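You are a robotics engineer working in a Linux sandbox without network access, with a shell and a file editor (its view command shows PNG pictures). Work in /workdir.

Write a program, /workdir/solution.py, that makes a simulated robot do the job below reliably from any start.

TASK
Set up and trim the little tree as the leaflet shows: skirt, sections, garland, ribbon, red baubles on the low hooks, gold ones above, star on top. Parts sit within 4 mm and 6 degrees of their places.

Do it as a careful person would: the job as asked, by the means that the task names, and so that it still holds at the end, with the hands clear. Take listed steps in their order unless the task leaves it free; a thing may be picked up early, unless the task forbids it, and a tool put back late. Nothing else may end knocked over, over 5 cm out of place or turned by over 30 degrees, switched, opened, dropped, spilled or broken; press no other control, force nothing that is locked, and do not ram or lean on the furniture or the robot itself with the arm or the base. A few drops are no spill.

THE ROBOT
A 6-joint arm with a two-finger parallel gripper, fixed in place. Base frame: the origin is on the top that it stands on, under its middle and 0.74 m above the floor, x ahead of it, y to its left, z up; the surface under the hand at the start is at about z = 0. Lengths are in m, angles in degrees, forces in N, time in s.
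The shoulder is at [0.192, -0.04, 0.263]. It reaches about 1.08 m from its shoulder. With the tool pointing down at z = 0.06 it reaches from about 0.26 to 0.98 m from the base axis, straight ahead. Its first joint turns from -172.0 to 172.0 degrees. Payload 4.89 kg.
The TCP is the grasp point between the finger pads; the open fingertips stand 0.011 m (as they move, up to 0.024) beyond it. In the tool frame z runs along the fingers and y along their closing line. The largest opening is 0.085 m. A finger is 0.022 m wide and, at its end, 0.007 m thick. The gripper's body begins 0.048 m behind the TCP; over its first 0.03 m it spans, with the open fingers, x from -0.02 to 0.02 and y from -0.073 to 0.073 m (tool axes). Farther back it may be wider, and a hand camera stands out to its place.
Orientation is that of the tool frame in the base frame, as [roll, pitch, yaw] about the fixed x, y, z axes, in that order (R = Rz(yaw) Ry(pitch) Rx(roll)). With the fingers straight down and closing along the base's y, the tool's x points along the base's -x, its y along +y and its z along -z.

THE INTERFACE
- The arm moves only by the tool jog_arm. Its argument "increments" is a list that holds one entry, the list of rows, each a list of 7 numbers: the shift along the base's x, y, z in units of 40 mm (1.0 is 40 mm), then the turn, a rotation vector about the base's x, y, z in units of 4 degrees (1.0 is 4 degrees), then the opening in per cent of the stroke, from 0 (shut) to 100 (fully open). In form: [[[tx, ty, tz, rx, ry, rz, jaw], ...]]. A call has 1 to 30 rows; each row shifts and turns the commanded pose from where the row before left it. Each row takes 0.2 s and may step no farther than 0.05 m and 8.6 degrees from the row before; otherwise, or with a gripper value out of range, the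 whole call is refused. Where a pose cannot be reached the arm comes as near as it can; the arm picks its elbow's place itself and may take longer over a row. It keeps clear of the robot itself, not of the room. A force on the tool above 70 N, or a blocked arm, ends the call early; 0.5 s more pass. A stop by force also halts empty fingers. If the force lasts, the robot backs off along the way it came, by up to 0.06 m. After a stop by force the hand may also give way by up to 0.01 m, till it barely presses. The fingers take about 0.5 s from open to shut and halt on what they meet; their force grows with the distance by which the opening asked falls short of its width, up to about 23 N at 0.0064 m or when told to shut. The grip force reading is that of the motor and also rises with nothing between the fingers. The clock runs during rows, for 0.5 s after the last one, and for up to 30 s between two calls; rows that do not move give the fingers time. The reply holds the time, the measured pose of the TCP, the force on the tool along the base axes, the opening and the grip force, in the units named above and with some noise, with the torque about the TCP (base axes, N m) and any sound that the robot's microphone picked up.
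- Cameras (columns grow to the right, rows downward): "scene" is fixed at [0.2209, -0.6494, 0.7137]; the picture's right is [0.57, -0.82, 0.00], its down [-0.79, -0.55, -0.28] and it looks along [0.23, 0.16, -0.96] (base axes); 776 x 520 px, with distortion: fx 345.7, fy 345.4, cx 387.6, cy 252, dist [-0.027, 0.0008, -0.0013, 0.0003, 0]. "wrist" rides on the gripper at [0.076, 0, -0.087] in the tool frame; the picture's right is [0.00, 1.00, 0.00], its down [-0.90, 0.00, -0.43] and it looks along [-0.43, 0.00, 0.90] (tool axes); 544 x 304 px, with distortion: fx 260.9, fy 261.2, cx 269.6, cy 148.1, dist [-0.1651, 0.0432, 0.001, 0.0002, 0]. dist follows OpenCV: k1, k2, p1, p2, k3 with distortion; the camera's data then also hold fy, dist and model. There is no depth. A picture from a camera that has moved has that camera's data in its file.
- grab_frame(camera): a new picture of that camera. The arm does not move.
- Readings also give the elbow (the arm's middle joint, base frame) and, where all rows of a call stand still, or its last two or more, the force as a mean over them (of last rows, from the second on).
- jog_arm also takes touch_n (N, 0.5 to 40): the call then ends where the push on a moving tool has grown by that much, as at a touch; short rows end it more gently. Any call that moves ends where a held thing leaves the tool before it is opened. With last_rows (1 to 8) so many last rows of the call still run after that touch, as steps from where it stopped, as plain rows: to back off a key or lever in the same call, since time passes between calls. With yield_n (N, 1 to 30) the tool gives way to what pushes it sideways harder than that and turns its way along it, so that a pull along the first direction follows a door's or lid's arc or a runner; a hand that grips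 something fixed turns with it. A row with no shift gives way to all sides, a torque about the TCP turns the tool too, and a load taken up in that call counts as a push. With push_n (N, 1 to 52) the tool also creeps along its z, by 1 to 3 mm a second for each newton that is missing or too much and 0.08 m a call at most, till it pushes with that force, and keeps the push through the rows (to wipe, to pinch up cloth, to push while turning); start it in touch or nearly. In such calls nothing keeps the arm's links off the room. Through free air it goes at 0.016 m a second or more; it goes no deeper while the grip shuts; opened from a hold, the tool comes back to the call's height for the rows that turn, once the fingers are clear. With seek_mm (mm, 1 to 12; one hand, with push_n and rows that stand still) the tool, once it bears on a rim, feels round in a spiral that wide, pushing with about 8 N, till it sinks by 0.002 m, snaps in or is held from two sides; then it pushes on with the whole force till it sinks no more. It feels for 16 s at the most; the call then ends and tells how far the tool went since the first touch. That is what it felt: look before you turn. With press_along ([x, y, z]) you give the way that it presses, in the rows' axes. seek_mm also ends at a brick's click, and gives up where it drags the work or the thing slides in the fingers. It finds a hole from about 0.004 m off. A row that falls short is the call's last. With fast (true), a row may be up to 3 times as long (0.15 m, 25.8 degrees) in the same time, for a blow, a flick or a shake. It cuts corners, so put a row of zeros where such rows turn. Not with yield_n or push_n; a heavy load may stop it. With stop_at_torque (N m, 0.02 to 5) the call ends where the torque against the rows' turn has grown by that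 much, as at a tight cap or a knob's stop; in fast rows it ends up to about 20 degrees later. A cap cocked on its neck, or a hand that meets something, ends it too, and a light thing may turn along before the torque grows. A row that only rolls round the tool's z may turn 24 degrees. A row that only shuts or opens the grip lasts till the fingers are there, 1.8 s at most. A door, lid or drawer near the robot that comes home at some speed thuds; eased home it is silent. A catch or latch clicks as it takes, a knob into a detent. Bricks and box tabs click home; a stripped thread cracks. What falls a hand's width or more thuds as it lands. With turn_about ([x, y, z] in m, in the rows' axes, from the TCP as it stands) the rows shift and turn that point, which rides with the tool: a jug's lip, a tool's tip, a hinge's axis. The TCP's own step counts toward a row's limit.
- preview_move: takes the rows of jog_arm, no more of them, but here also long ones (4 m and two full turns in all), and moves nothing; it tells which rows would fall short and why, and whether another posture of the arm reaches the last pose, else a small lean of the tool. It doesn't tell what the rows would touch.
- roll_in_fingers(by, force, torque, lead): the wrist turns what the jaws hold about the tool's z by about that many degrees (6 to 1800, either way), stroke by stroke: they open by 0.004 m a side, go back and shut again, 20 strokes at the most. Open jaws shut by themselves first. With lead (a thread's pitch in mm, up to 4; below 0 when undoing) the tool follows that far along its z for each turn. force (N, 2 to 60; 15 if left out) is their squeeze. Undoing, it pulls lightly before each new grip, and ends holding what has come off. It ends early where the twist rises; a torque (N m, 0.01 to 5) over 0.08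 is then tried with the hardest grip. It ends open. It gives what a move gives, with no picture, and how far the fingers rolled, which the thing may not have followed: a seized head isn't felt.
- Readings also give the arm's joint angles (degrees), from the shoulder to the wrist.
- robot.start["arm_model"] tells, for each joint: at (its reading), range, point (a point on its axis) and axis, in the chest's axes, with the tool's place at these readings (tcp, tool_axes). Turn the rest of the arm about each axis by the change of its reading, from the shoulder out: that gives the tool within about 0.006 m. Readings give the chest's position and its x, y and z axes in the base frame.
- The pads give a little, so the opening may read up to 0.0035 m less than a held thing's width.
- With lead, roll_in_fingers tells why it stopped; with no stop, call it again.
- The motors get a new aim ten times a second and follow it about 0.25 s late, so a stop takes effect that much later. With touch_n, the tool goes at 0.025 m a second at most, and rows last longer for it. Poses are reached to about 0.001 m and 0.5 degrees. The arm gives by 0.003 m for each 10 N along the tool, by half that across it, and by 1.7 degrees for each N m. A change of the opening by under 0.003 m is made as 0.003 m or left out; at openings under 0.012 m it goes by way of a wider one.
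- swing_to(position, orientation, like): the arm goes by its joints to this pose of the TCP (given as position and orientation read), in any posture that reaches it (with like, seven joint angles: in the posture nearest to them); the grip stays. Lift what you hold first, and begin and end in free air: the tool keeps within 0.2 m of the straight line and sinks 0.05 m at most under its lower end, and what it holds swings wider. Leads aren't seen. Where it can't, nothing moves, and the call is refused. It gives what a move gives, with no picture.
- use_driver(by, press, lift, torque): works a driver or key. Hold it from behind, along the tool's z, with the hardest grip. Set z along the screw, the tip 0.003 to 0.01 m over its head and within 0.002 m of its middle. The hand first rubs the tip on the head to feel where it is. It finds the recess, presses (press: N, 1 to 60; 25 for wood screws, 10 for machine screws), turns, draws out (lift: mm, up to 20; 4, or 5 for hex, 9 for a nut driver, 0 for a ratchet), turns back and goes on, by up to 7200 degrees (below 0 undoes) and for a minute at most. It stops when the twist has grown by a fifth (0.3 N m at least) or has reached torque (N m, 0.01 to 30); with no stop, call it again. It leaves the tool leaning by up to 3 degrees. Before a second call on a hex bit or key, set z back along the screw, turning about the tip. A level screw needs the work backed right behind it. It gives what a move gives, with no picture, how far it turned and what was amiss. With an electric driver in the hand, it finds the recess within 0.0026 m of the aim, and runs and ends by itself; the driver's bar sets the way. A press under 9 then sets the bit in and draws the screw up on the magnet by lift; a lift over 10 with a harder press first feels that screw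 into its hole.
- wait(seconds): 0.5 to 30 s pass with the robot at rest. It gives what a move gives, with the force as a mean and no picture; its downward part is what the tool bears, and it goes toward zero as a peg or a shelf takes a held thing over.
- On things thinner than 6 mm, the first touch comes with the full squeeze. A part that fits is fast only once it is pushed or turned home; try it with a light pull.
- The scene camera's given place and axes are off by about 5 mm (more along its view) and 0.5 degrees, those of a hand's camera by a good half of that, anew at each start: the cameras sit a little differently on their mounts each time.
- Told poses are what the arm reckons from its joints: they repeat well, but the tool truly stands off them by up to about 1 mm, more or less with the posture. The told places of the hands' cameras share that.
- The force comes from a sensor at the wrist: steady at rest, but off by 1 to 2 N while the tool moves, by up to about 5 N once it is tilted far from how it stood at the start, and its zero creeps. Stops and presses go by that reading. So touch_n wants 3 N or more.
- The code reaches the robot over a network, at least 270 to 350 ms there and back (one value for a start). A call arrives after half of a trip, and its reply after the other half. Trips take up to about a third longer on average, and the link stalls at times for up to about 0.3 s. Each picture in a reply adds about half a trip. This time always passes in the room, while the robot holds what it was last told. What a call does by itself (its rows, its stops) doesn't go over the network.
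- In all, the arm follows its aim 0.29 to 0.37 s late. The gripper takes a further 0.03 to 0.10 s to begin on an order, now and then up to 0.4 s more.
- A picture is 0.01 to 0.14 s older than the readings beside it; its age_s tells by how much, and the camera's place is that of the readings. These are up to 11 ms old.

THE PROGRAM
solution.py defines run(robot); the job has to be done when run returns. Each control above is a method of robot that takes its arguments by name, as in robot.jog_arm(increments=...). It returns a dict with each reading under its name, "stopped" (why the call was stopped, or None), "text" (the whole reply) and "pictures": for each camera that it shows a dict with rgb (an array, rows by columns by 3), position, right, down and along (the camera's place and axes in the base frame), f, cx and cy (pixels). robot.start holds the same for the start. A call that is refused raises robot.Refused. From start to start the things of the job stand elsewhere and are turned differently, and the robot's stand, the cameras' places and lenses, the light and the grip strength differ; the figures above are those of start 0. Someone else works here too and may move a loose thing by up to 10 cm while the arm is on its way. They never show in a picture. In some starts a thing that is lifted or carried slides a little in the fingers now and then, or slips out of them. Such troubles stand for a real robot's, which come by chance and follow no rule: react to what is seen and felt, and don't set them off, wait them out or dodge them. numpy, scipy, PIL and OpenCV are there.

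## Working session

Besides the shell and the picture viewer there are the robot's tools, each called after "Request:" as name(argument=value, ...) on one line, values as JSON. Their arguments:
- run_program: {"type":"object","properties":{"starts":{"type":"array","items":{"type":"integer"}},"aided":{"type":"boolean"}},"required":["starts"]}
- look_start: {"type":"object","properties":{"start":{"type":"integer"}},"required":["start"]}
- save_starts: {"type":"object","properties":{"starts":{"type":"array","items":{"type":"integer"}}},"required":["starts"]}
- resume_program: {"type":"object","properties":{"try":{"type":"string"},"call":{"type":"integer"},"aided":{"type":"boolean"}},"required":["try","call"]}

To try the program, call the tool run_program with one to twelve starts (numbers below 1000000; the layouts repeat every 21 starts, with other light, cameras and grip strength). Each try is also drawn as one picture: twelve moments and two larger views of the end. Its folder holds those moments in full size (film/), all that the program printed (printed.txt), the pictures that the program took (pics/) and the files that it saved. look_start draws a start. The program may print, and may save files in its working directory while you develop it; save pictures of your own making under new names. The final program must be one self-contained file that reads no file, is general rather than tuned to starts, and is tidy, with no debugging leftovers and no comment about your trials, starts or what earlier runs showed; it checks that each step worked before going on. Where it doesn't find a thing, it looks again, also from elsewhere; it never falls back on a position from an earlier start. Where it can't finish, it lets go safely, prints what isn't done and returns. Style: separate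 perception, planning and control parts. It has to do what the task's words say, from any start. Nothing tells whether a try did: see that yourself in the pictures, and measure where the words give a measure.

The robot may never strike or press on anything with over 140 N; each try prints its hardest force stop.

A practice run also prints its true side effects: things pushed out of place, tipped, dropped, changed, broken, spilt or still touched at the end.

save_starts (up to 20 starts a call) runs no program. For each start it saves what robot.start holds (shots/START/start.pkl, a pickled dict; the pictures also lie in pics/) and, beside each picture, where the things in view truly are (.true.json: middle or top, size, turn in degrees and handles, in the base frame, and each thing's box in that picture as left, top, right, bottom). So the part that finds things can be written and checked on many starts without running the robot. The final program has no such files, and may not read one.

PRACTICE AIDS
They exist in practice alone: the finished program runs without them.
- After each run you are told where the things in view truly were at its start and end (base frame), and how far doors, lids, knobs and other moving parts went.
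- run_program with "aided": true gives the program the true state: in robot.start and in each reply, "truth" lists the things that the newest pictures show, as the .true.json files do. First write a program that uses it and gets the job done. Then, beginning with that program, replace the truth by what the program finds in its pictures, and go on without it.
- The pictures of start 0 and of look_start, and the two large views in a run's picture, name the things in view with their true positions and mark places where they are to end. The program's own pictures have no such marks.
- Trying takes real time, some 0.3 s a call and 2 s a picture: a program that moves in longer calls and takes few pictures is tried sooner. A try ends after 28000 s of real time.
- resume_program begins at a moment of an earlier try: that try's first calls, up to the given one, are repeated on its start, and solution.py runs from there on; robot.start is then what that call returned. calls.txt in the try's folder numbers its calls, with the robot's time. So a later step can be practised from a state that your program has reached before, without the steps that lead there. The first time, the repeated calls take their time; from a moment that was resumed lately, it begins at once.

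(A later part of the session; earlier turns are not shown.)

```bash
cd /workdir && cat src/22_outlines.py src/24_find.py
```

```text
def hook_outline(shape):
    notch = np.array([shape.hook, 0, HOOK_NOTCH_Z])
    ends = notch + [-0.012, 0, 0.0042], np.array([shape.hook + HOOK_TIP_OUT, 0, HOOK_TIP_Z])
    return line(ends[0], notch, 5, GOLD, radius=0.0013, wire=True) + line(notch, ends[1], 7, GOLD, radius=0.0013, wire=True)


def loop_outline():
    loop = circle(LOOP_RADIUS, 0.0, 32, GOLD, radius=0.0008, wire=True).moved(Frame(LOOP_Z * UP, turn([90, 0, 0])))
    return loop[loop.points[:, 2] > 0.035]


def whole_star(facet):
    """The outline of one of the star's facets, repeated on both faces of its five points."""
    return around(facet + facet.moved(turned(turn([180, 0, 0]))), 5).moved(STAR_FACE)


def star_outline():
    """Five points with a ridge on either face, on a sleeve."""
    tip, corner, bulge = STAR_FACET
    facet = line(tip, corner, 4, GOLD, inward=-tip, blunt=0.45) + line(tip, bulge, 4, GOLD, inward=-tip, blunt=0.85)
    sleeve = both_sides(line(0.002 * UP, 0.021 * UP, 5, GOLD, radius=0.009)) + circle(0.009, 0.0, 16, GOLD, (-1, 1), blunt=0.707)
    return whole_star(facet) + sleeve


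def inside_star(points):
    x, y, z = np.moveaxis(STAR_FACE.inverse()(points), -1, 0)
    folded = np.hypot(x, y)[..., None] * heading(np.abs(wrap(np.degrees(np.arctan2(y, x)), 72))) + np.abs(z)[..., None] * UP
    sleeve = np.interp(points[..., 2], (0, SLEEVE_LENGTH, 0.036), (SLEEVE_RADIUS, SLEEVE_RADIUS, 0.004), 0, 0)
    return (folded @ np.linalg.solve(STAR_FACET, np.ones(3)) < 0.97) | (np.linalg.norm(points[..., :2], axis=-1) < 0.97 * sleeve)


def close_star_outline(eye):
    """The star as seen from close by, from this point in its frame: also the folds, which may be light on either side."""
    tip, corner, bulge = STAR_FACET
    facet = line(tip, corner, 4, LIGHT) + line(tip, bulge, 5, LIGHT) + line(corner, bulge, 2, LIGHT) + line(corner, -bulge, 1, LIGHT)
    folds = whole_star(facet) + circle(SLEEVE_RADIUS, 0.0, 24, LIGHT) + circle(SLEEVE_RADIUS, SLEEVE_LENGTH, 24, LIGHT)
    outline = both_sides(folds) + star_outline()
    rays = outline.points[:, None] + unit(eye - outline.points)[:, None] * np.arange(0.001, 0.06, 0.001)[:, None]
    return outline[~inside_star(rays).any(1) | (outline.radius > 0)]


def tray_sides():
    """The tray's four sides, each with its upper and lower edge."""
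    corners = TRAY_HALF * np.array([(1, 1, 1), (-1, 1, 1), (-1, -1, 1), (1, -1, 1), (1, 1, 1)])
    sides = [line(a + level * UP, b + level * UP, int(np.linalg.norm(b - a) / 0.014), GOLD,
                  inward=-unit((a + b) * [1, 1, 0]) - np.sign(level) * UP, blunt=0.707)
             for a, b in zip(corners, corners[1:]) for level in (-TRAY_HALF[2], TRAY_HALF[2])]
    return reduce(Outline.__add__, sides)


@cache
def outline_of(kind):
    """The outline by which a thing is measured."""
    if kind == "stand":
        return circle(0.0518, 0.005, 60, DARK, (-1, 0))
    if kind == "skirt":
        return (circle(0.064, 0.0115, 60, DARK, (-1, -0.3), blunt=0.2) + circle(0.0852, 0.003, 40, RED, (-1, 0.4), blunt=0.2)
                + circle(0.0115, 0.044, 20, DARK, (-1, 0)))
    if kind == "garland":
        return both_sides(circle(0.064, 0.005, 47, RED, radius=0.0043))
    if kind == "ribbon":
        return (circle(0.0507, 0.0003, 50, GOLD, (-0.37, 0.93), radius=0.0009)
                + circle(0.0441, 0.0174, 50, GOLD, (0.37, -0.93), radius=0.0009))
    if kind == "small":
        tip = np.array([0.0537, 0, 0.0095])
        return around(edge([tip], heading(np.array([55.0, 90, 125])), DARK, 0.0061)
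                      + both_sides(line(tip, tip - [0.002, 0, 0], 2, DARK, radius=0.0044)), 13)
    if kind in SECTIONS:
        return around(hook_outline(KINDS[kind]), 4)
    if kind in BAUBLES:
        return ball_outline(kind) + loop_outline()
    return star_outline()


def ball_outline(kind, count=40):
    return ball(BALL_RADIUS * UP, 0.97 * BALL_RADIUS, count, RED if kind == "red" else GOLD)


def trimmed_outline(section, baubles):
    """A section's hooks, with the balls of these baubles under them."""
    balls = [bulk_of(part.kind).moved(section.frame.inverse() @ hung_frame(section, part.hook)) for part in baubles]
    return reduce(Outline.__add__, balls, outline_of(section.kind))


def tray_outline(baubles):
    """The tray with these baubles in their pockets and the other pockets empty."""
    empty = circle(0.0096, 0.0096 - POCKETS[0][2], 16, DARK, (-1, 0))
    return reduce(Outline.__add__, [empty.moved(Frame(pocket)) for pocket in free_pockets(baubles)]
                  + [bulk_of(part.kind).moved(part.seat) for part in baubles], tray_sides())


@cache
def bulk_of(kind):
    """A rougher outline by which a thing is sought."""
    if kind in SECTIONS:
        return circle({"large": 0.098, "middle": 0.074, "small": 0.047}[kind], 0.012, 37, DARK, (-1, 0))
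    if kind == "garland":
        return circle(0.064, 0.005, 31, RED, radius=0.005, wire=True)
    if kind == "ribbon":
        return circle(0.048, 0.009, 31, GOLD, radius=0.006, wire=True)
    if kind in BAUBLES:
        return ball_outline(kind, 16)
    return (tray_sides() if kind == "tray" else outline_of(kind))[::2]


@dataclass(frozen=True)
class Fix:
    """Where a thing was measured, and how well."""
    frame: Frame
    hits: float            # points of its outline found in their places
    sought: float          # points in view

    @property
    def share(self):
        return self.hits / max(self.sought, 1)

    @property
    def merit(self):
        """Like the share, but a fix that rests on few points counts for less."""
        return self.hits / (self.sought + 20)


def best_of(fixes):
    return max(fixes, key=lambda fix: fix.merit, default=None)


def doubts(x, y, z, about_x, about_y, about_z):
    """How far a placement may be off: shifts in millimetres and turns in degrees."""
    return np.maximum([x / 1000, y / 1000, z / 1000, about_x, about_y, about_z], 1e-6)


def likeness(views, outline, p, R, slack):
    """For many placements, how like the outline the pictures are there (1 at most)."""
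    total, seen = np.zeros(len(p)), np.zeros(len(p))
    for view in views:
        pixels = view.pixels(view.eye.inverse()(p))
        near = np.flatnonzero(np.all(np.abs(pixels / view.rgb.shape[1::-1] - 0.5) < 0.75, 1))
        for chunk in np.array_split(near, 1 + len(near) // 2000):
            score, count = view.scores(outline, p[chunk], R[chunk], slack)
            total[chunk] += score
            seen[chunk] += count
    return total / (seen + 0.25 * len(outline.points))


def measure(views, outline, guess, doubt, pivot=None, draws=400):
    """Fits an outline near a guess that may be off by doubt, along and about the axes of the pivot."""
    pivot = pivot or guess
    local = pivot.inverse() @ guess
    trials = np.random.default_rng(0).normal(size=(draws, 6))
    turns = turn(trials[:, 3:] * doubt[3:])
    merit = likeness(views, outline, pivot(trials[:, :3] * doubt[:3] + turns @ local.p), pivot.R @ turns @ local.R, 0.001)
    merit -= 0.004 * np.sum(trials ** 2, 1)
    fixes = []
    for start in [np.zeros(6), *trials[np.argsort(-merit)[:3]] * doubt]:
        x, counts = adjust([(view, outline) for view in views],
                           lambda x: [view.eye.inverse() @ pivot @ nudge(x) @ local for view in views], doubt, 4, start)
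        hits, sought = counts.sum(0)
        fixes.append((hits - 0.5 * np.sum((x / doubt) ** 2), Fix(pivot @ nudge(x) @ local, hits, sought)))
    return max(fixes, key=lambda item: item[0])[1]


def table_grid(centre, radius, step):
    """Points at the height of the centre."""
    axis = np.arange(-radius, radius + step / 2, step)
    offsets = np.stack(np.meshgrid(axis, axis, 0.0), -1).reshape(-1, 3)
    points = centre + offsets[np.linalg.norm(offsets, axis=1) <= radius]
    return points[np.all((points[:, :2] > WORK_LOW) & (points[:, :2] < WORK_HIGH), 1)]


def placements(points, frames):
    """Each of the frames set at each of the points."""
    p, R = stacked(frames)
    return (points[None] + p[:, None]).reshape(-1, 3), np.repeat(R, len(points), 0)


def peaks(views, outline, p, R, slack, count):
    """Those of many placements, apart from each other, at which the pictures are most like an outline."""
    merit, found = likeness(views, outline, p, R, slack), []
    while len(found) < count and merit.max(initial=0) > 0.15:
        k = merit.argmax()
        found.append(Frame(p[k], R[k]))
        merit[(np.linalg.norm(p - p[k], axis=1) < 4 * slack) & (np.sum(R * R[k], (1, 2)) > 2.5)] = 0
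    return found


def best_turn(views, outline, frame, angles, radius):
    """The turn about its own axis, and the shift across it, at which a thing looks most like the pictures."""
    p, R = placements(table_grid(np.zeros(3), radius, 0.0025), [turned(spin(angle)) for angle in angles])
    return (peaks(views, outline, frame(p), frame.R @ R, 0.001, 1) + [frame])[0]


def find_tray(views, outline, centre, radius):
    fixes, poses = [], [turned(spin(yaw)) for yaw in range(0, 180, 10)]
    for frame in peaks(views, bulk_of("tray"), *placements(table_grid(centre, radius, 0.012), poses), 0.012, 3):
        frame = measure(views, bulk_of("tray"), frame, doubts(4, 4, 0, 0, 0, 5), draws=100).frame
        fixes.append(measure(views, outline, best_turn(views, outline, frame, (0, 180), 0.005), doubts(2, 2, 0, 0, 0, 2), draws=100))
    return best_of(fixes)


def close_in(views, kind, frame, loose):
    """Measures a round part that has been roughly found. If loose, its height and tilt are in doubt too."""
    outline, period = outline_of(kind), KINDS[kind].period
    frame = measure(views, bulk_of(kind), frame, doubts(4, 4, 5 * loose, 5 * loose, 5 * loose, 0), draws=100 + 300 * loose).frame
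    if period:
        frame = best_turn(views, outline, frame, np.arange(0, period, 1.5), 0.0125)
    return measure(views, outline, frame, doubts(2, 2, 3 * loose, 3 * loose, 3 * loose, 2 * bool(period)), draws=100 + 300 * loose)


def find_level(views, kind, points):
    """The best match for a round part that stands level on one of these points."""
    frames = peaks(views, bulk_of(kind), *placements(points, [turned(np.eye(3))]), 0.006, 4)
    return best_of([close_in(views, kind, frame, False) for frame in frames])


def find_propped(views, kind, points, relief):
    """The best match for a round part that lies on other things, tilted so that its middle is as low as it can be."""
    body, middle = part_spheres(kind), KINDS[kind].middle * UP
    tilts = turn([np.zeros(3)] + [tilt * heading(way) for tilt in (4, 9, 15, 22, 29, 36) for way in range(0, 360, 20)])
    heights = []
    for R in tilts:
        offsets = (body[:, :3] - middle) @ R.T
        heights.append((relief(points[:, None] + offsets) + body[:, 3] - offsets[:, 2]).max(1))
    R = tilts[np.argmin(heights, 0)]
    p = points + np.min(heights, 0)[:, None] * UP - R @ middle
    return best_of([close_in(views, kind, frame, True) for frame in peaks(views, bulk_of(kind), p, R, 0.007, 4)])


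def coloured_points(views, cue, points, lowest, relief):
    """Those points above the given ones, from lowest to just over the relief, that show a colour wherever they are in view."""
    points = (points + np.arange(lowest, 0.26, 0.007)[:, None, None] * UP).reshape(-1, 3)
    points = points[points[:, 2] < relief(points) + lowest + 0.012]
    values = np.array([view.sample(cue, view.pixels(view.eye.inverse()(points))) for view in views])
    return points[np.any(values > 0.08, 0) & (np.sum(values < 0.03, 0) <= np.sum(values > 0.08, 0))]


def find_star(views, points, relief):
    """The best match for the star, lying or standing."""
    outline, centre = outline_of("star"), STAR_FACE.p
    frames, fixes = [], []
    for rest, turns, count in ((STAR_LYING, 360, 8), (upright(np.zeros(3)), 180, 3)):
        poses = [turned(spin(yaw)) @ rest.shifted(-rest(centre)) for yaw in range(0, turns, 12)]
        spots = coloured_points(views, GOLD, points, rest(centre)[2], relief)
        frames += peaks(views, bulk_of("star"), *placements(spots, poses), 0.003, count)
    for frame in frames:
        for doubt in (doubts(3, 3, 3, 10, 10, 6), doubts(1, 1, 1.5, 4, 4, 2)):
            fix = measure(views, outline, frame, doubt, Frame(frame(centre)))
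            frame = fix.frame
        fixes.append(fix)
    return best_of(fixes)


def find_ball(views, kind, points, relief):
    """The best match for a bauble's ball, whichever way its loop points."""
    outline = ball_outline(kind)
    points = coloured_points(views, outline.cue[0], points, BALL_RADIUS, relief)
    frames = peaks(views, bulk_of(kind), *placements(points, [Frame(-BALL_RADIUS * UP)]), 0.004, 5)
    return best_of([measure(views, outline, frame, doubts(3, 3, 4, 0, 0, 0), draws=150) for frame in frames])


def find_loop(views, centre):
    """How the bauble whose ball is at this point is turned."""
    axes = all_round(3000)
    axes = axes[centre[2] + 0.04 * axes[:, 2] > -0.003]
    across = unit(np.cross(axes, UP))
    R = np.concatenate([np.stack([across, np.cross(axes, across), axes], -1) @ spin(angle) for angle in range(0, 180, 12)])
    frames = peaks(views, loop_outline(), centre - BALL_RADIUS * R[:, :, 2], R, 0.001, 6)
    return best_of([measure(views, loop_outline(), f, doubts(0.5, 0.5, 0.5, 3, 3, 8), Frame(centre, f.R)) for f in frames])


def support(views, outline, frame):
    """How well the pictures bear out an outline in a given place."""
    _, counts = adjust([(view, outline) for view in views], lambda _: [view.eye.inverse() @ frame for view in views], np.ones(0), 1.5)
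    return Fix(frame, *counts.sum(0))


def fit_held(view, kind, held, wider):
    """Fits a part in the hand near where it sat. It can slide and turn only as the pads allow."""
    part, closing, outline = view.hand @ held, view.hand.R[:, 1], outline_of(kind)
    across = unit(np.cross(closing, part.R[:, 2]))
    pivot = Frame(view.hand([0, 0, fingertip(view.gap) - 0.005]), np.column_stack([across, closing, np.cross(across, closing)]))
    if kind in BAUBLES:
        pivot, doubt = Frame(part(BALL_RADIUS * UP), pivot.R), doubts(1.4, 0.4, 1.4, 4, 4, 3)
    elif kind == "star":
        outline, doubt = close_star_outline(part.inverse()(view.eye.p)), doubts(1, 0.5, 1.5, 0.7, 4, 2 * wider)
    else:
        doubt = doubts(1.5, 0.7, 1.5, 2, 5, 2) if kind in RINGS else doubts(1.5, 0.5, 1.5, 0.7, 3, 3)
    fix = measure([view], outline, part, doubt * [wider, 1, wider, 1, wider, 1], pivot, int(400 * wider ** 2))
    return replace(fix, frame=view.hand.inverse() @ fix.frame)


def measure_held(view, kind, held):
    """Where a part sits in the hand, given where it sat. A large slide or swing counts only if it fits clearly better."""
    near, far = (fit_held(view, kind, held, wider) for wider in (1.0, 3.0))
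    if kind == "star":
        near, far = (fit_held(view, kind, fix.frame, 0.7) for fix in (near, far))
        return far if far.merit > max(1.17 * near.merit, 0.13) else near
    return far if far.hits > 2 * near.hits + 2 else near


def measure_hanging(view, kind, hung):
    """How a bauble hangs on its hook. It can lean to either side of the wire and hardly any other way."""
    return measure([view], outline_of(kind), hung, doubts(3, 1.2, 1, 1, 3, 3), hung.raised(BALL_RADIUS))


def measure_lean(view, kind, hung):
    """How far a hanging bauble leans to the side, seen from outside the tree; 0 if its loop cannot be made out."""
    outline = ball_outline(kind) if kind == "red" else ball(BALL_RADIUS * UP, BALL_RADIUS, 40, LIGHT)
    frame = measure([view], outline, hung, doubts(3, 2, 2, 0, 0, 0)).frame
    fix = measure([view], loop_outline(), frame, doubts(0, 1.5, 1.5, 2, 5, 4), frame.raised(BALL_RADIUS))
    return float(np.degrees(np.arcsin((hung.inverse() @ fix.frame).R[0, 2]))) * (fix.share > 0.15)


def measure_section(views, outline, frame):
    """A section on the tree, where it is free to turn. A large turn counts only if it fits clearly better."""
    near = measure(views, outline, frame, doubts(1.5, 1.5, 0.7, 0, 0, 1.5))
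    far = measure(views, outline, frame, doubts(1.5, 1.5, 0.7, 0, 0, 20), draws=3000)
    return far if far.hits > 1.3 * near.hits + 1 else near
```

```bash
cd /workdir && cat src/26_leaflet.py src/28_scene.py src/40_arm.py
```

```text
def matched_points(first, second):
    """Points in space of the marks that two pictures both show."""
    sift, rays = cv2.SIFT_create(contrastThreshold=0.02), []
    features = [sift.detectAndCompute(view.data["rgb"][..., 1].copy(), np.isfinite(view.cues[0]).astype(np.uint8))
                for view in (first, second)]
    if min(len(spots) for spots, _ in features) < 2:
        return np.zeros((0, 3))
    pairs = [best for best, other in cv2.BFMatcher().knnMatch(features[0][1], features[1][1], k=2)
             if best.distance < 0.8 * other.distance]
    for view, (spots, _), which in zip((first, second), features, ("queryIdx", "trainIdx")):
        rays.append(view.rays(np.array([spots[getattr(pair, which)].pt for pair in pairs]).reshape(-1, 2)))
    base, normal = second.eye.p - first.eye.p, np.cross(*rays)
    squares = np.sum(normal ** 2, 1) + 1e-12
    along = np.sum(np.cross(base, rays[1]) * normal, 1) / squares
    sound = (np.abs(normal @ base) < 0.002 * np.sqrt(squares)) & (along > 0.1) & (squares > 0.01)
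    return (first.eye.p + along[:, None] * rays[0])[sound]


def find_leaflet(views):
    """The middle of the leaflet's lower edge, with x the way that it faces; None if its print is not seen."""
    points = np.vstack([matched_points(a, b) for a, b in zip(views, views[1:])])
    points = points[(points[:, 2] > 0.012) & (points[:, 2] < LEAFLET_HEIGHT)]
    best = []
    for yaw in np.arange(-180, 180, 1.0):
        feet = points @ heading(yaw) + points[:, 2] * np.tan(np.radians(LEAFLET_LEAN))
        together = np.abs(feet[:, None] - feet) < 0.004
        if len(feet) and together.sum(1).max() > len(best):
            best, facing = np.flatnonzero(together[together.sum(1).argmax()]), yaw
            foot = feet[best].mean()
    if len(best) < 25:
        return None
    ends = np.sort(points[best] @ heading(facing + 90))[[1, -2]]
    if np.ptp(ends) < 0.75 * LEAFLET_WIDTH:
        return None
    return upright(foot * heading(facing) + ends.mean() * heading(facing + 90), facing)


LEAST_SHARE = {"stand": 0.45, "skirt": 0.4, "large": 0.15, "middle": 0.15, "small": 0.16, "garland": 0.35,
               "ribbon": 0.2, "tray": 0.25, "red": 0.25, "gold": 0.25, "star": 0.1,
               "ball": 0.58, "loop": 0.25, "fallen star": 0.3, "tree": 0.26}
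EVERYWHERE = np.append(WORK_LOW + WORK_HIGH, 0) / 2, np.linalg.norm(WORK_HIGH - WORK_LOW) / 2      # centre and radius


def convincing(fix, what):
    return fix is not None and fix.hits > 4 and fix.share > LEAST_SHARE[what]


def calibrate(sightings):
    """Fits the camera's seat on its mount to round parts, each given with views from several sides.

    Moves the parts to where they were measured, and returns the least share of any view of the first one.
    """
    pairs = [(view, k, part) for k, (part, views) in enumerate(sightings) for view in views]

    def frames(x):
        shifts = x[6:].reshape(-1, 2) @ np.eye(2, 3)
        return [part.frame.shifted(shift) for (part, _), shift in zip(sightings, shifts)]

    doubt = np.append(doubts(3, 3, 3, 0.5, 0.5, 0.5), [0.004] * 2 * len(sightings))
    x, counts = adjust([(view, outline_of(part.kind)) for view, _, part in pairs],
                       lambda x: [(view.told @ nudge(x[:6])).inverse() @ frames(x)[k] for view, k, _ in pairs], doubt, 6)
    pairs[0][0].camera.mount = nudge(x[:6])
    for (part, _), frame in zip(sightings, frames(x)):
        part.frame = frame
    return min(hits / max(sought, 1) for hits, sought in counts[:len(sightings[0][1])])


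class Scene:
    """Where the things of the job are, as far as the pictures have shown."""

    def __init__(self):
        self.parts = {kind: Part(kind + " section" * (kind in SECTIONS), kind)
                      for kind in ("skirt", "stand") + SECTIONS + RINGS}
        for k, pocket in enumerate(POCKETS):
            kind = BAUBLES[k // 4]
            self.parts[f"{kind} {k % 4 + 1}"] = Part(f"{kind} bauble {k % 4 + 1}", kind, seat=Frame(pocket))
        self.parts["star"] = Part("star", "star", seat=Frame(TRAY_STAR))
        self.tray = self.leaflet = None
        self.places = []       # where parts have stood, and so there is table top

    def of_kind(self, *kinds):
        return [part for part in self.parts.values() if part.kind in kinds]

    def others(self, part):
        return [other for other in self.parts.values() if other is not part and other.frame is not None]

    @property
    def in_pockets(self):
        return [part for part in self.of_kind(*BAUBLES) if part.seat is not None]

    def hung_on(self, section):
        return [part for part in self.of_kind(*BAUBLES) if part.hook is not None and TIER[part.kind] == section.kind]

    def accept(self, part, fix, what=None):
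        """Takes a fix for the place of a part if it is convincing, and tells whether it was."""
        if convincing(fix, what or part.kind):
            part.frame, part.astray = fix.frame, False
            return True
        return False

    def spot_level(self, part, views, centre, radius):
        """Seeks a round part that stands on the table. Tells whether it was found."""
        points = table_grid(centre * [1, 1, 0], radius, 0.006)
        for other in self.others(part):
            if other.frame.p[2] < 0.05 and not other.fitted:
                points = points[np.linalg.norm((points - other.frame.p)[:, :2], axis=1) > 0.8 * other.shape.radius]
        unmoved = part.frame and close_in(views, part.kind, part.frame, False)
        return self.accept(part, best_of(filter(None, [unmoved, find_level(views, part.kind, points)])))

    def spot_kit(self, views):
        """Seeks the loose parts, which stand on the table, and the tray. Tells whether all of them are known now."""
        for part in self.parts.values():
            if not part.fitted and part.kind not in TRINKETS:
                self.spot_level(part, views, *(EVERYWHERE if part.frame is None else (part.frame.p, 0.03)))
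        self.spot_tray(views, *EVERYWHERE)
        return all(part.frame is not None for part in self.parts.values())

    def spot_fallen(self, part, views, centre, radius, closely=False):
        """Seeks a part that may lie in any way, also on other things. Tells whether it was found.

        Which way a bauble's loop points is made out only in views taken closely.
        """
        points = table_grid(centre * [1, 1, 0], radius, 0.004 if part.kind in TRINKETS else 0.006)
        relief = Relief(self.others(part), self.tray)
        views = [view.without(other for other in self.others(part) if other.kind in BAUBLES) for view in views]
        if part.kind in BAUBLES:
            if not self.accept(part, find_ball(views, part.kind, points, relief), "ball"):
                return False
            part.astray = True
            return not closely or np.linalg.norm(part.middle - centre) > 0.02 or self.accept(part, find_loop(views, part.middle), "loop")
        if part.kind == "star":
            return self.accept(part, find_star(views, points, relief), "fallen star")
        level = find_level(views, part.kind, points)
        fixes = [find_propped(views, part.kind, points, relief)] if radius < 0.3 else []
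        if level:
            fixes += [replace(level, hits=1.2 * level.hits), close_in(views, part.kind, level.frame, True)]
        if level and part.kind == "ribbon":
            fixes.append(close_in(views, part.kind, level.frame @ RIBBON_INVERTED, False))
        return self.accept(part, best_of(filter(None, fixes)))

    def spot_tray(self, views, centre, radius):
        """Seeks the tray, which tells where the parts in it are. Tells whether it was found."""
        outline = tray_outline(self.in_pockets)
        fix = self.tray and measure(views, outline, self.tray, doubts(3, 3, 0, 0, 0, 2))
        if not convincing(fix, "tray"):
            fix = find_tray(views, outline, centre * [1, 1, 0], radius)
        if convincing(fix, "tray"):
            self.tray = fix.frame
            for part in self.parts.values():
                if part.seat is not None:
                    part.frame = self.tray @ part.seat
        return convincing(fix, "tray")

    def spot_tree(self, views):
        """Seeks the tree by its foot. If it has clearly been moved, notes it and tells so."""
        foot, what = (self.parts["skirt"], "tree") if self.parts["skirt"].fitted else (self.parts["stand"], "stand")
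        near = close_in(views, foot.kind, foot.frame, False)
        far = find_level(views, foot.kind, table_grid(foot.frame.p, 0.13, 0.006))
        fix = far if far and far.hits > 1.5 * near.hits else near
        shift = (fix.frame.p - foot.frame.p) * [1, 1, 0]
        if not convincing(fix, what) or np.linalg.norm(shift) < 0.004:
            return False
        for part in self.parts.values():
            if part.fitted:
                part.frame = part.frame.shifted(shift)
        return True

    def refine(self, part, views):
        """Measures a resting part where it is taken to be. Tells whether it is there."""
        pivot, turning = Frame(part.middle, part.frame.R), 2 * bool(part.shape.period)
        if part.kind in BAUBLES:
            doubt = doubts(1, 1, 0.7, 3, 3, 4) if part.astray else doubts(1, 1, 0.7, 0.7, 0.7, 1.5)
        elif part.seat is not None:
            doubt = doubts(0.7, 0.7, 0, 0, 0, 2)
        elif part.frame.on_table:
            doubt = doubts(2, 2, 0, 0, 0, turning)
        else:
            doubt = doubts(1.5, 1.5, 1.5, 2, 2, turning)
        return self.accept(part, measure(views, outline_of(part.kind), part.frame, doubt, pivot))

    def confirm(self, part, *views):
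        """Measures a part that should be in its place on the tree. Tells whether it is there."""
        if part.kind in BAUBLES:
            return self.accept(part, measure_hanging(*views, part.kind, part.frame))
        if part.shape.hook:
            return self.accept(part, measure_section(views, trimmed_outline(part, self.hung_on(part)), part.frame))
        doubt = doubts(4, 4, 1, 2, 2, 0) if part.kind in RINGS else doubts(1.5, 1.5, 1, 0, 0, 3 * bool(part.shape.period))
        return self.accept(part, measure(views, outline_of(part.kind), part.frame, doubt))

# ======================================================================================
# Control
# ======================================================================================

class Failure(Exception):
    """A step did not work as planned."""


class Arm:
    """Turns ways and grips into the robot's calls and keeps its newest readings."""

    def __init__(self, robot):
        self.robot = robot
        self.reading = robot.start
        self.opening = min(self.gap, STROKE)
        self.aim = self.pose

    @property
    def pose(self):
        R = Rotation.from_euler("xyz", self.reading["orientation"], degrees=True).as_matrix()
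        return Frame(np.array(self.reading["position"], float), R)

    @property
    def gap(self):
        return float(self.reading["finger_gap"])

    def rows(self, poses):
        rows = []
        for last, pose in zip([self.aim] + poses, poses):
            spin_by = Rotation.from_matrix(pose.R @ last.R.T).as_rotvec(degrees=True)
            rows.append([float(v) for v in (*((pose.p - last.p) / 0.04), *(spin_by / 4), 100 * self.opening / STROKE)])
        return rows

    def can_follow(self, way, then=()):
        """Whether the robot itself finds a way, and the poses that follow it, to be in its reach."""
        poses = [way[k] for k in np.unique(np.linspace(0, len(way) - 1, 30 - len(then)).round().astype(int))]
        try:
            return "fall short" not in self.robot.preview_move(increments=[self.rows(poses + list(then))])["text"]
        except self.robot.Refused:
            return False

    def jog(self, poses, **options):
        """One row for each pose. Tells whether all rows ran."""
        rows = self.rows(poses)
        for first in range(0, len(rows), 30):
            self.reading = self.robot.jog_arm(increments=[rows[first:first + 30]], **options)
            if self.reading["stopped"]:
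                self.aim = self.pose
                return False
        self.aim = poses[-1]
        return True

    def follow(self, way, step):
        """Runs along a way in rows of this length (one for all of it, or one for each leg), starting and stopping smoothly."""
        poses, angle = [self.aim] + list(way), np.clip(300 * step, 3.0, 7.5)
        turns = Rotation.from_matrix([f.R for f in poses])
        points = np.array([f.p for f in poses])
        cost = np.maximum(np.linalg.norm(np.diff(points, axis=0), axis=1) / step,
                          np.degrees((turns[1:] * turns[:-1].inv()).magnitude()) / angle) + 1e-6
        marks = np.concatenate([[0], np.cumsum(cost)])
        n = int(np.ceil(marks[-1] + 2))
        pace = np.minimum(np.minimum(np.arange(1, n + 1), np.arange(n, 0, -1)) / 3, 1)
        at = np.minimum(np.cumsum(pace) / pace.sum(), 1) * marks[-1]
        rows = [Frame(np.array([np.interp(s, marks, points[:, k]) for k in range(3)]), R)
                for s, R in zip(at, Slerp(marks, turns)(at).as_matrix())]
        return self.jog(rows + rows[-1:])

    def reckon(self):
        """In free air the measured pose is the commanded one: this takes out what has crept in."""
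        self.aim = self.pose

    def feel(self, pose, force, step=0.0015):
        """Creeps straight to a pose. Tells whether it met something on the way."""
        way = straight(self.aim, pose, step)
        return not self.jog(way, touch_n=force)

    def grip(self, opening):
        self.opening = float(np.clip(opening, 0, STROKE))
        self.jog([self.aim])

    def rest(self):
        """Lets the arm come to rest."""
        self.reading = self.robot.wait(seconds=0.5)

    def picture(self):
        return self.robot.grab_frame(camera="wrist")["pictures"]["wrist"]
```

```bash
cd /workdir && cat src/30_plan.py
```

```text
# ======================================================================================
# Planning
# ======================================================================================

FROM_ABOVE = -20.0         # the hand's lean at which the camera looks straight down
APPROACH = 0.045           # how far the hand goes straight before a grip


def solve_arm(p, R):
    """Joint angles and link points for many hand poses; NaN where a pose is out of reach."""
    z = R[:, :, 2]
    wrist = p - TOOL_LENGTH * z
    w = wrist - SHOULDER
    with np.errstate(invalid="ignore"):
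        q1 = np.arctan2(w[:, 1], w[:, 0]) - np.arcsin(WRIST_OFFSET / np.hypot(w[:, 0], w[:, 1]))
        out, side = heading(np.degrees(q1)), heading(np.degrees(q1) + 90)
        q5 = np.arccos(np.sum(z * side, 1))
        slope = np.arctan2(np.sum(z * out, 1), z[:, 2]) % (2 * np.pi) - np.pi / 2
        link = np.sin(slope)[:, None] * out + np.cos(slope)[:, None] * UP
        reach, rise = np.sum((w - WRIST_LINK * link) * out, 1), (w - WRIST_LINK * link)[:, 2]
        q3 = np.arccos((reach ** 2 + rise ** 2 - UPPER_ARM ** 2 - FOREARM ** 2) / (2 * UPPER_ARM * FOREARM))
    q2 = np.arctan2(reach, rise) - np.arctan2(FOREARM * np.sin(q3), UPPER_ARM + FOREARM * np.cos(q3))
    q6 = np.arctan2(np.sum(np.cross(-link, R[:, :, 0]) * z, 1), np.sum(-link * R[:, :, 0], 1))
    angles = np.degrees(np.stack([q1, q2, q3, q2 + q3 - slope + np.pi / 2, q5, q6], 1))
    elbow = SHOULDER + UPPER_ARM * (np.sin(q2)[:, None] * out + np.cos(q2)[:, None] * UP)
    return angles, (wrist, link, side, elbow)


def arm_spheres(wrist, link, side, elbow):
    """Spheres (poses, spheres, 4) round the wrist links, and round the forearm and upper arm."""
    def chain(a, b, r0, r1, n):
        t = np.linspace(0, 1, n)[None, :, None]
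        return np.concatenate([a[:, None] * (1 - t) + b[:, None] * t,
                               np.broadcast_to(r0 + (r1 - r0) * t, (len(a), n, 1))], 2)
    knee = wrist - WRIST_LINK * link
    near = [chain(wrist, knee - 0.02 * link, 0.044, 0.044, 4), chain(knee, knee - 0.15 * side, 0.044, 0.044, 5)]
    far = [chain(knee - 0.127 * side, elbow, 0.042, 0.052, 11),
           chain(elbow + 0.14 * side, SHOULDER + 0.14 * side, 0.074, 0.078, 9)]
    return np.concatenate(near, 1), np.concatenate(far, 1)


def mast_room(p, wrist, link, side, elbow):
    """How much further the arm keeps from the mast on its stand than the robot demands."""
    knee = wrist - WRIST_LINK * link
    end = knee - 0.127 * side
    guards = [(p, 0.16)] + [(knee - along * side, 0.076) for along in (0.0, 0.075, 0.15)]
    guards += [(end + share * (elbow - end), keep) for share, keep in ((1 / 6, 0.105), (1 / 2, 0.076), (5 / 6, 0.091))]
    return np.min([np.linalg.norm(point[:, :2] - MAST, axis=1) - keep for point, keep in guards], 0)


def hand_spheres(gap):
    """Spheres in the tool frame that cover the fingers, the gripper's body and the camera."""
    g, tip = gap / 2, fingertip(gap)
    fingers, body = [], []
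    for s in (-1, 1):
        for x in (-1, 1):
            fingers += [(0.0078 * x, s * (g + 0.0035), tip - 0.003 - 0.009 * k, 0.0036) for k in range(4)]
            fingers += [(0.004 * x, s * (g + 0.008), tip - back, 0.0047) for back in (0.012, 0.022, 0.032)]
            fingers += [(0.011 * x, s * (g + 0.008), tip - 0.046, 0.0085),
                        (0.005 * x, s * (g + 0.024), tip - 0.048, 0.008)]
        joint, driver = np.array([g + 0.024, tip - 0.048]), np.array([0.061, -0.072 - 0.25 * g])
        for t, x, radius in ((0.2, -0.005, 0.009), (0.2, 0.005, 0.009), (0.4, 0, 0.012), (0.7, 0, 0.012), (1.0, 0, 0.012)):
            y, z = joint + t * (driver - joint)
            body.append((x, s * y, z, radius))
        body += [(0, s * 0.018, -0.07, 0.022), (0, s * 0.018, -0.09, 0.025),
                 (-0.042, s * 0.008, -0.094, 0.016), (-0.042, s * 0.008, -0.11, 0.016)]
    body += [(0, 0, -z, 0.04) for z in np.arange(0.13, 0.28, 0.028)]
    body += [(0.082, 0, -0.099, 0.021), (0.055, 0, -0.115, 0.014)]
    return np.array(fingers + body)


def load_spheres(kind, held):
    """Spheres in the tool frame that cover a part in the hand."""
    return placed_spheres(part_spheres(kind), *stacked([held]))[0]


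class Obstacles:
    """Distances, up to FAR, from spheres to the table, the robot's stand, the leaflet, the tray and the parts."""
    FAR = 0.05

    def __init__(self, parts, tray=None, leaflet=None, ground=0.0):
        self.ground = ground
        self.boxes = [PLATE]
        if tray is not None:
            self.boxes.append((tray.raised(TRAY_HALF[2]), TRAY_HALF))
        if leaflet is not None:
            sheet = leaflet @ Frame(np.zeros(3), turn([0, -LEAFLET_LEAN, 0])) @ upright([-0.02, 0, LEAFLET_HEIGHT / 2])
            self.boxes.append((sheet, np.array([0.025, LEAFLET_WIDTH / 2 + 0.015, LEAFLET_HEIGHT / 2 + 0.003])))
        self.parts = [part for part in parts if part.frame is not None]

    def clearance(self, spheres):
        """Least distance for each pose, given spheres as (poses, spheres, 4)."""
        rooms = [np.minimum((spheres[..., 2] - spheres[..., 3]).min(1), self.FAR)]
        rooms += [box_clearance(*box, spheres) for box in self.boxes] + [part_clearance(part, spheres) for part in self.parts]
        return np.minimum.reduce(rooms)


def box_clearance(frame, half, spheres):
    """Least distance from a box for each pose, given spheres as (poses, spheres, 4)."""
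    d = np.abs((spheres[..., :3].reshape(-1, 3) - frame.p) @ frame.R) - half
    outside = np.maximum(d, 0)
    distances = np.sqrt(np.einsum("ij,ij->i", outside, outside)) + np.minimum(d.max(1), 0)
    return (distances.reshape(spheres.shape[:2]) - spheres[..., 3]).min(1)


def part_clearance(part, spheres):
    """Least distance from one part for each pose, given spheres as (poses, spheres, 4)."""
    strokes, extras = np.array(part.shape.outline), np.array(part_extras(part.kind)).reshape(-1, 4)
    size = max(np.hypot(strokes[:, 0:4:2], strokes[:, 1:4:2]).max(), np.linalg.norm(extras[:, :3], axis=1).max(initial=0))
    offsets = spheres[..., :3] - part.frame.p
    near = np.einsum("nki,nki->nk", offsets, offsets) < (size + spheres[..., 3] + Obstacles.FAR) ** 2
    local = offsets[near] @ part.frame.R
    r, z = np.hypot(local[:, 0], local[:, 1]), local[:, 2]
    best = (pair_distances(local, extras[:, :3]) - extras[:, 3]).min(1, initial=1.0)
    for r0, z0, r1, z1, thick in strokes:
        dr, dz = r1 - r0, z1 - z0
        t = np.clip(((r - r0) * dr + (z - z0) * dz) / (dr * dr + dz * dz + 1e-12), 0, 1)
        best = np.minimum(best, np.hypot(r - r0 - t * dr, z - z0 - t * dz) - thick)
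    distances = np.full(near.shape, Obstacles.FAR)
    distances[near] = best - spheres[..., 3][near]
    return distances.min(1)


def pair_distances(a, b):
    squares = np.sum(a * a, -1)[..., :, None] + np.sum(b * b, -1)[..., None, :] - 2 * a @ np.swapaxes(b, -1, -2)
    return np.sqrt(np.maximum(squares, 0))


def placed_spheres(spheres, p, R):
    centres = spheres[:, :3] @ np.swapaxes(R, 1, 2) + p[:, None]
    return np.concatenate([centres, np.broadcast_to(spheres[:, 3:], (len(p), len(spheres), 1))], 2)


def sphere_clearance(a, b):
    return (pair_distances(a[..., :3], b[..., :3]) - a[..., 3:] - b[..., None, :, 3]).min((1, 2))


def body_room(hand, near, far):
    """How much further hand and arm keep from the rest of the robot than it demands."""
    return np.minimum.reduce([sphere_clearance(hand, far) - 0.01, sphere_clearance(hand, COLUMN) - 0.012,
                              sphere_clearance(near, COLUMN) - 0.024, box_clearance(*PLATE, hand) - 0.002,
                              box_clearance(*PLATE, np.concatenate([near, far[:, :4]], 1)) - 0.025])


def clearances(poses, gap, obstacles, load=None):
    """For each hand pose the least distance of robot and load from everything; -1 if out of reach.

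    Coming close to the robot's own limits, for which it reckons with open fingers, counts as a small distance.
    """
    p, R = stacked(poses)
    angles, links = solve_arm(p, R)
    slack = np.minimum(0.003 * np.minimum(angles - JOINT_LOW, JOINT_HIGH - angles).min(1), mast_room(p, *links))
    good, result = slack > 0, np.full(len(poses), -1.0)
    if not good.any():
        return result
    near, far = arm_spheres(*(link[good] for link in links))
    hand, open_hand = (placed_spheres(np.vstack([hand_spheres(g)] + ([] if load is None else [load])), p[good], R[good]) for g in (gap, STROKE))
    slack = np.minimum(slack[good], body_room(open_hand, near, far))
    room = np.minimum.reduce([obstacles.clearance(hand), (hand[..., 2] - hand[..., 3]).min(1) - obstacles.ground,
                              obstacles.clearance(np.concatenate([near, far], 1)) - 0.01, 2 * slack - 0.003])
    result[good] = np.where(slack > -0.004, room, -1)
    return result


def straight(a, b, step=0.01, angle=3.0):
    """Poses along the straight way from a (left out) to b."""
    spin_by = Rotation.from_matrix(b.R @ a.R.T).as_rotvec(degrees=True)
    n = int(np.ceil(max(np.linalg.norm(b.p - a.p) / step, np.linalg.norm(spin_by) / angle, 1)))
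    t = np.arange(1, n + 1)[:, None] / n
    return [Frame(p, R @ a.R) for p, R in zip(a.p + t * (b.p - a.p), turn(t * spin_by))]


def polar(pose):
    """A hand pose as radius, azimuth, height, yaw from the azimuth, lean and roll."""
    yaw, lean, roll = hand_angles(pose)
    wrist = pose.p - TOOL_LENGTH * pose.R[:, 2] - SHOULDER
    forbidden = bearing(wrist) - np.degrees(np.arcsin(min(1, WRIST_OFFSET / np.hypot(*wrist[:2]))))
    azimuth = bearing(pose.p - SHOULDER)
    return np.array([np.hypot(*(pose.p - SHOULDER)[:2]), azimuth, pose.p[2],
                     (yaw - forbidden) % 360 + forbidden - azimuth, lean, roll])


def polar_way(nodes):
    steps = []
    for a, b in zip(nodes, nodes[1:]):
        d = np.abs(b - a)
        length = np.linalg.norm([d[0], np.radians(d[1]) * max(a[0], b[0]), d[2]])
        n = int(np.ceil(max(length / 0.012, (d[1] + d[3]) / 6, d[4] / 5, d[5] / 5)))
        steps += [a + (b - a) * k / n for k in range(1, n + 1)]
    radius, azimuth, z, yaw, lean, roll = np.array(steps or nodes).T
    points = SHOULDER * [1, 1, 0] + radius[:, None] * heading(azimuth) + z[:, None] * UP
    return [Frame(p, R) for p, R in zip(points, hand_turns(azimuth + yaw, lean, roll))]


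def candidate_ways(start, goal):
    """Nodes of ways from start to goal, the shortest first. They rise, swing wide, straighten the hand or sidestep."""
    a, b = polar(start), polar(goal)
    heights = [0.0] + [z for z in np.arange(0.08, 0.56, 0.04) if z > min(a[2], b[2])]
    rng = np.random.default_rng(0)

    def nodes(first, last, height, radius, straighten):
        way = np.array([a, first, first, first, last, last, last, b])
        way[2:6, 2] = np.maximum(way[2:6, 2], height)
        if radius:
            way[3:5, 0] = radius
        if straighten:
            way[3:5, 4:] = 0.0
        return way

    def sidestep(pose):
        if rng.random() < 0.5:
            return polar(pose.backed(rng.choice([0.0, 0.0, 0.03, 0.06, 0.1])))
        node = polar(pose.shifted(rng.uniform(0.02, 0.09) * heading(rng.uniform(0, 360)) + rng.uniform(0, 0.02) * UP))
        if rng.random() < 0.5:
            node[2:5] += rng.uniform(0, 0.06), rng.uniform(-25, 25), -rng.uniform(0, 0.6) * node[4]
        return node

    def length(way):
        steps = np.diff(way, axis=0)
        return np.linalg.norm(steps[:, :3] * [1, np.radians(a[0] + b[0]) / 2, 1], axis=1).sum() + 0.001 * np.abs(steps[:, 4]).sum()

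    ways = [nodes(a, b, *style) for style in product(heights, (0, 0.55), (False, True))]
    ways += [nodes(sidestep(start), sidestep(goal), rng.choice(heights), rng.choice([0, 0, 0, 0.35, 0.42, 0.55, 0.7]), k % 3 == 0)
             for k in range(400)]
    return sorted(ways, key=length)


def clear_ways(start, goal, gap, obstacles, load=None):
    """Clear ways for the hand that go over or round things where they must: the roomy ones first, by length."""
    ends = clearances([start, goal], gap, obstacles, load)
    if ends[1] <= -1:
        return

    def lack(way):
        """The share of the wanted room that the way lacks. Close to its ends it may be as near to things as they are."""
        points = np.array([pose.p for pose in way])
        needed, wanted = (np.minimum(*[max(room, -0.01) - 0.002 + gain * np.linalg.norm(points - end.p, axis=1)
                                       for room, end in zip(ends, (start, goal))]).clip(max=most)
                          for gain, most in ((0.12, 0.0), (0.25, 0.025)))
        room = clearances(way, gap, obstacles, load)
        return np.inf if np.any(room < needed) else np.max((wanted - room) / np.maximum(wanted, 0.004))

    narrow, least = [], np.inf
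    for nodes in candidate_ways(start, goal):
        way = polar_way(nodes)[:-1] + [goal]
        angles, _ = solve_arm(*stacked([start] + way))
        if not np.all(np.abs(np.diff(angles, axis=0)) < 25) or lack(way[::4]) >= least:
            continue
        short = lack(way)
        if short <= 0:
            yield way
        elif short < least:
            narrow, least = [way] + narrow, short
    yield from narrow


def withdrawing_ways(pose, gap, obstacles, load):
    """Short ways out of a narrow place, the best first: up or back, or else to a side."""
    outwards = [pose.raised(0.04), pose.backed(0.04), pose.backed(0.03).raised(0.02)]
    ways = [straight(pose, end, 0.005) for end in outwards + [pose.shifted(0.03 * direction) for direction in all_round(30)[:16]]]
    merits = [np.minimum(clearances(way, gap, obstacles, load), 0.01).mean() + 0.004 * (k < len(outwards)) for k, way in enumerate(ways)]
    return [ways[k] for k in np.argsort(merits)[::-1]]


def viewing_poses(target, distance, yaw, lean, obstacles, loose_yaw=None):
    """Clear hand poses from which the camera sees the target above the fingers, the best first.

    They look as nearly as they can like a hand at yaw and lean. With loose_yaw only the line of sight
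    counts, and the hand rather stays near that yaw.
    """
    sight = CAMERA_AT + distance * turn([0, 6, 0]) @ CAMERA_LOOKS
    poses = [hand_pose(target, yaw + a, b) for a in np.arange(-180, 180, 15) for b in lean % 10 + np.arange(-60, 51, 10)]
    poses = [pose.shifted(-pose.R @ sight) for pose in poses]
    line_of_sight, wanted = unit(sight - CAMERA_AT), hand_pose(target, yaw, lean)

    def cost(pose):
        askew = np.degrees(np.linalg.norm((pose.R - wanted.R) @ line_of_sight))
        return askew + (0.5 * abs(wrap(pose.yaw - yaw)) if loose_yaw is None else 0.04 * abs(wrap(pose.yaw - loose_yaw)))

    rooms = np.minimum(clearances(poses, 0.0, obstacles), clearances(poses, STROKE, obstacles))
    return sorted((pose for pose, room in zip(poses, rooms) if room > 0.022), key=cost)


def slanting_poses(target, distance, yaw, obstacles, blinds):
    """Clear hand poses that look down aslant at a target, the best first: near this yaw, and with no blinds in the way."""
    poses = [pose for further in (0.0, 0.05) for pose in viewing_poses(target, distance + further, yaw, FROM_ABOVE, obstacles)]
    if not poses:
        return []
    lines = np.array([pose(CAMERA_AT) - target for pose in poses])
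    rays = target + unit(lines)[:, None] * np.arange(0.03, 0.2, 0.01)[:, None]
    hidden = blinds.clearance(np.concatenate([rays, np.zeros_like(rays[..., :1])], -1)) < 0.012
    costs = 100 * hidden + np.abs(np.degrees(np.arccos(unit(lines)[:, 2])) - 40) + 600 * np.linalg.norm(lines, axis=1)
    costs += [0.05 * abs(wrap(pose.yaw - yaw)) + 0.3 * abs(hand_angles(pose)[1]) for pose in poses]
    return [poses[k] for k in np.argsort(costs)]


def checking_views(part, axis):
    """Target, distance, yaw and lean of the views in which a part on the tree can be checked."""
    if part.kind in BAUBLES:
        outward = bearing(part.frame.p - axis)
        return [(part.frame(0.05 * UP), 0.22, outward, 30)] + [(part.middle, 0.2, outward + side, 25) for side in (25, -25)]
    if part.kind == "star":
        return [(part.middle, 0.18, part.frame.yaw + side, lean) for side, lean in ((0, 10), (180, 10), (90, 30), (270, 30))]
    if part.kind == "small":
        return [(part.frame(0.03 * UP), 0.3, yaw, 30) for yaw in (180, 90, 0, -90)]
    return [(part.frame.p, 0.2 + 1.1 * part.shape.radius, 90 * k, FROM_ABOVE + 12 * k) for k in range(4)]


def effort(a, b):
    """Roughly how far the hand has to go between two poses, in metres."""
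    d = polar(b) - polar(a)
    return float(np.linalg.norm(b.p - a.p) + 0.002 * (abs(d[1] + d[3]) + abs(d[4]) + abs(d[5])))
```

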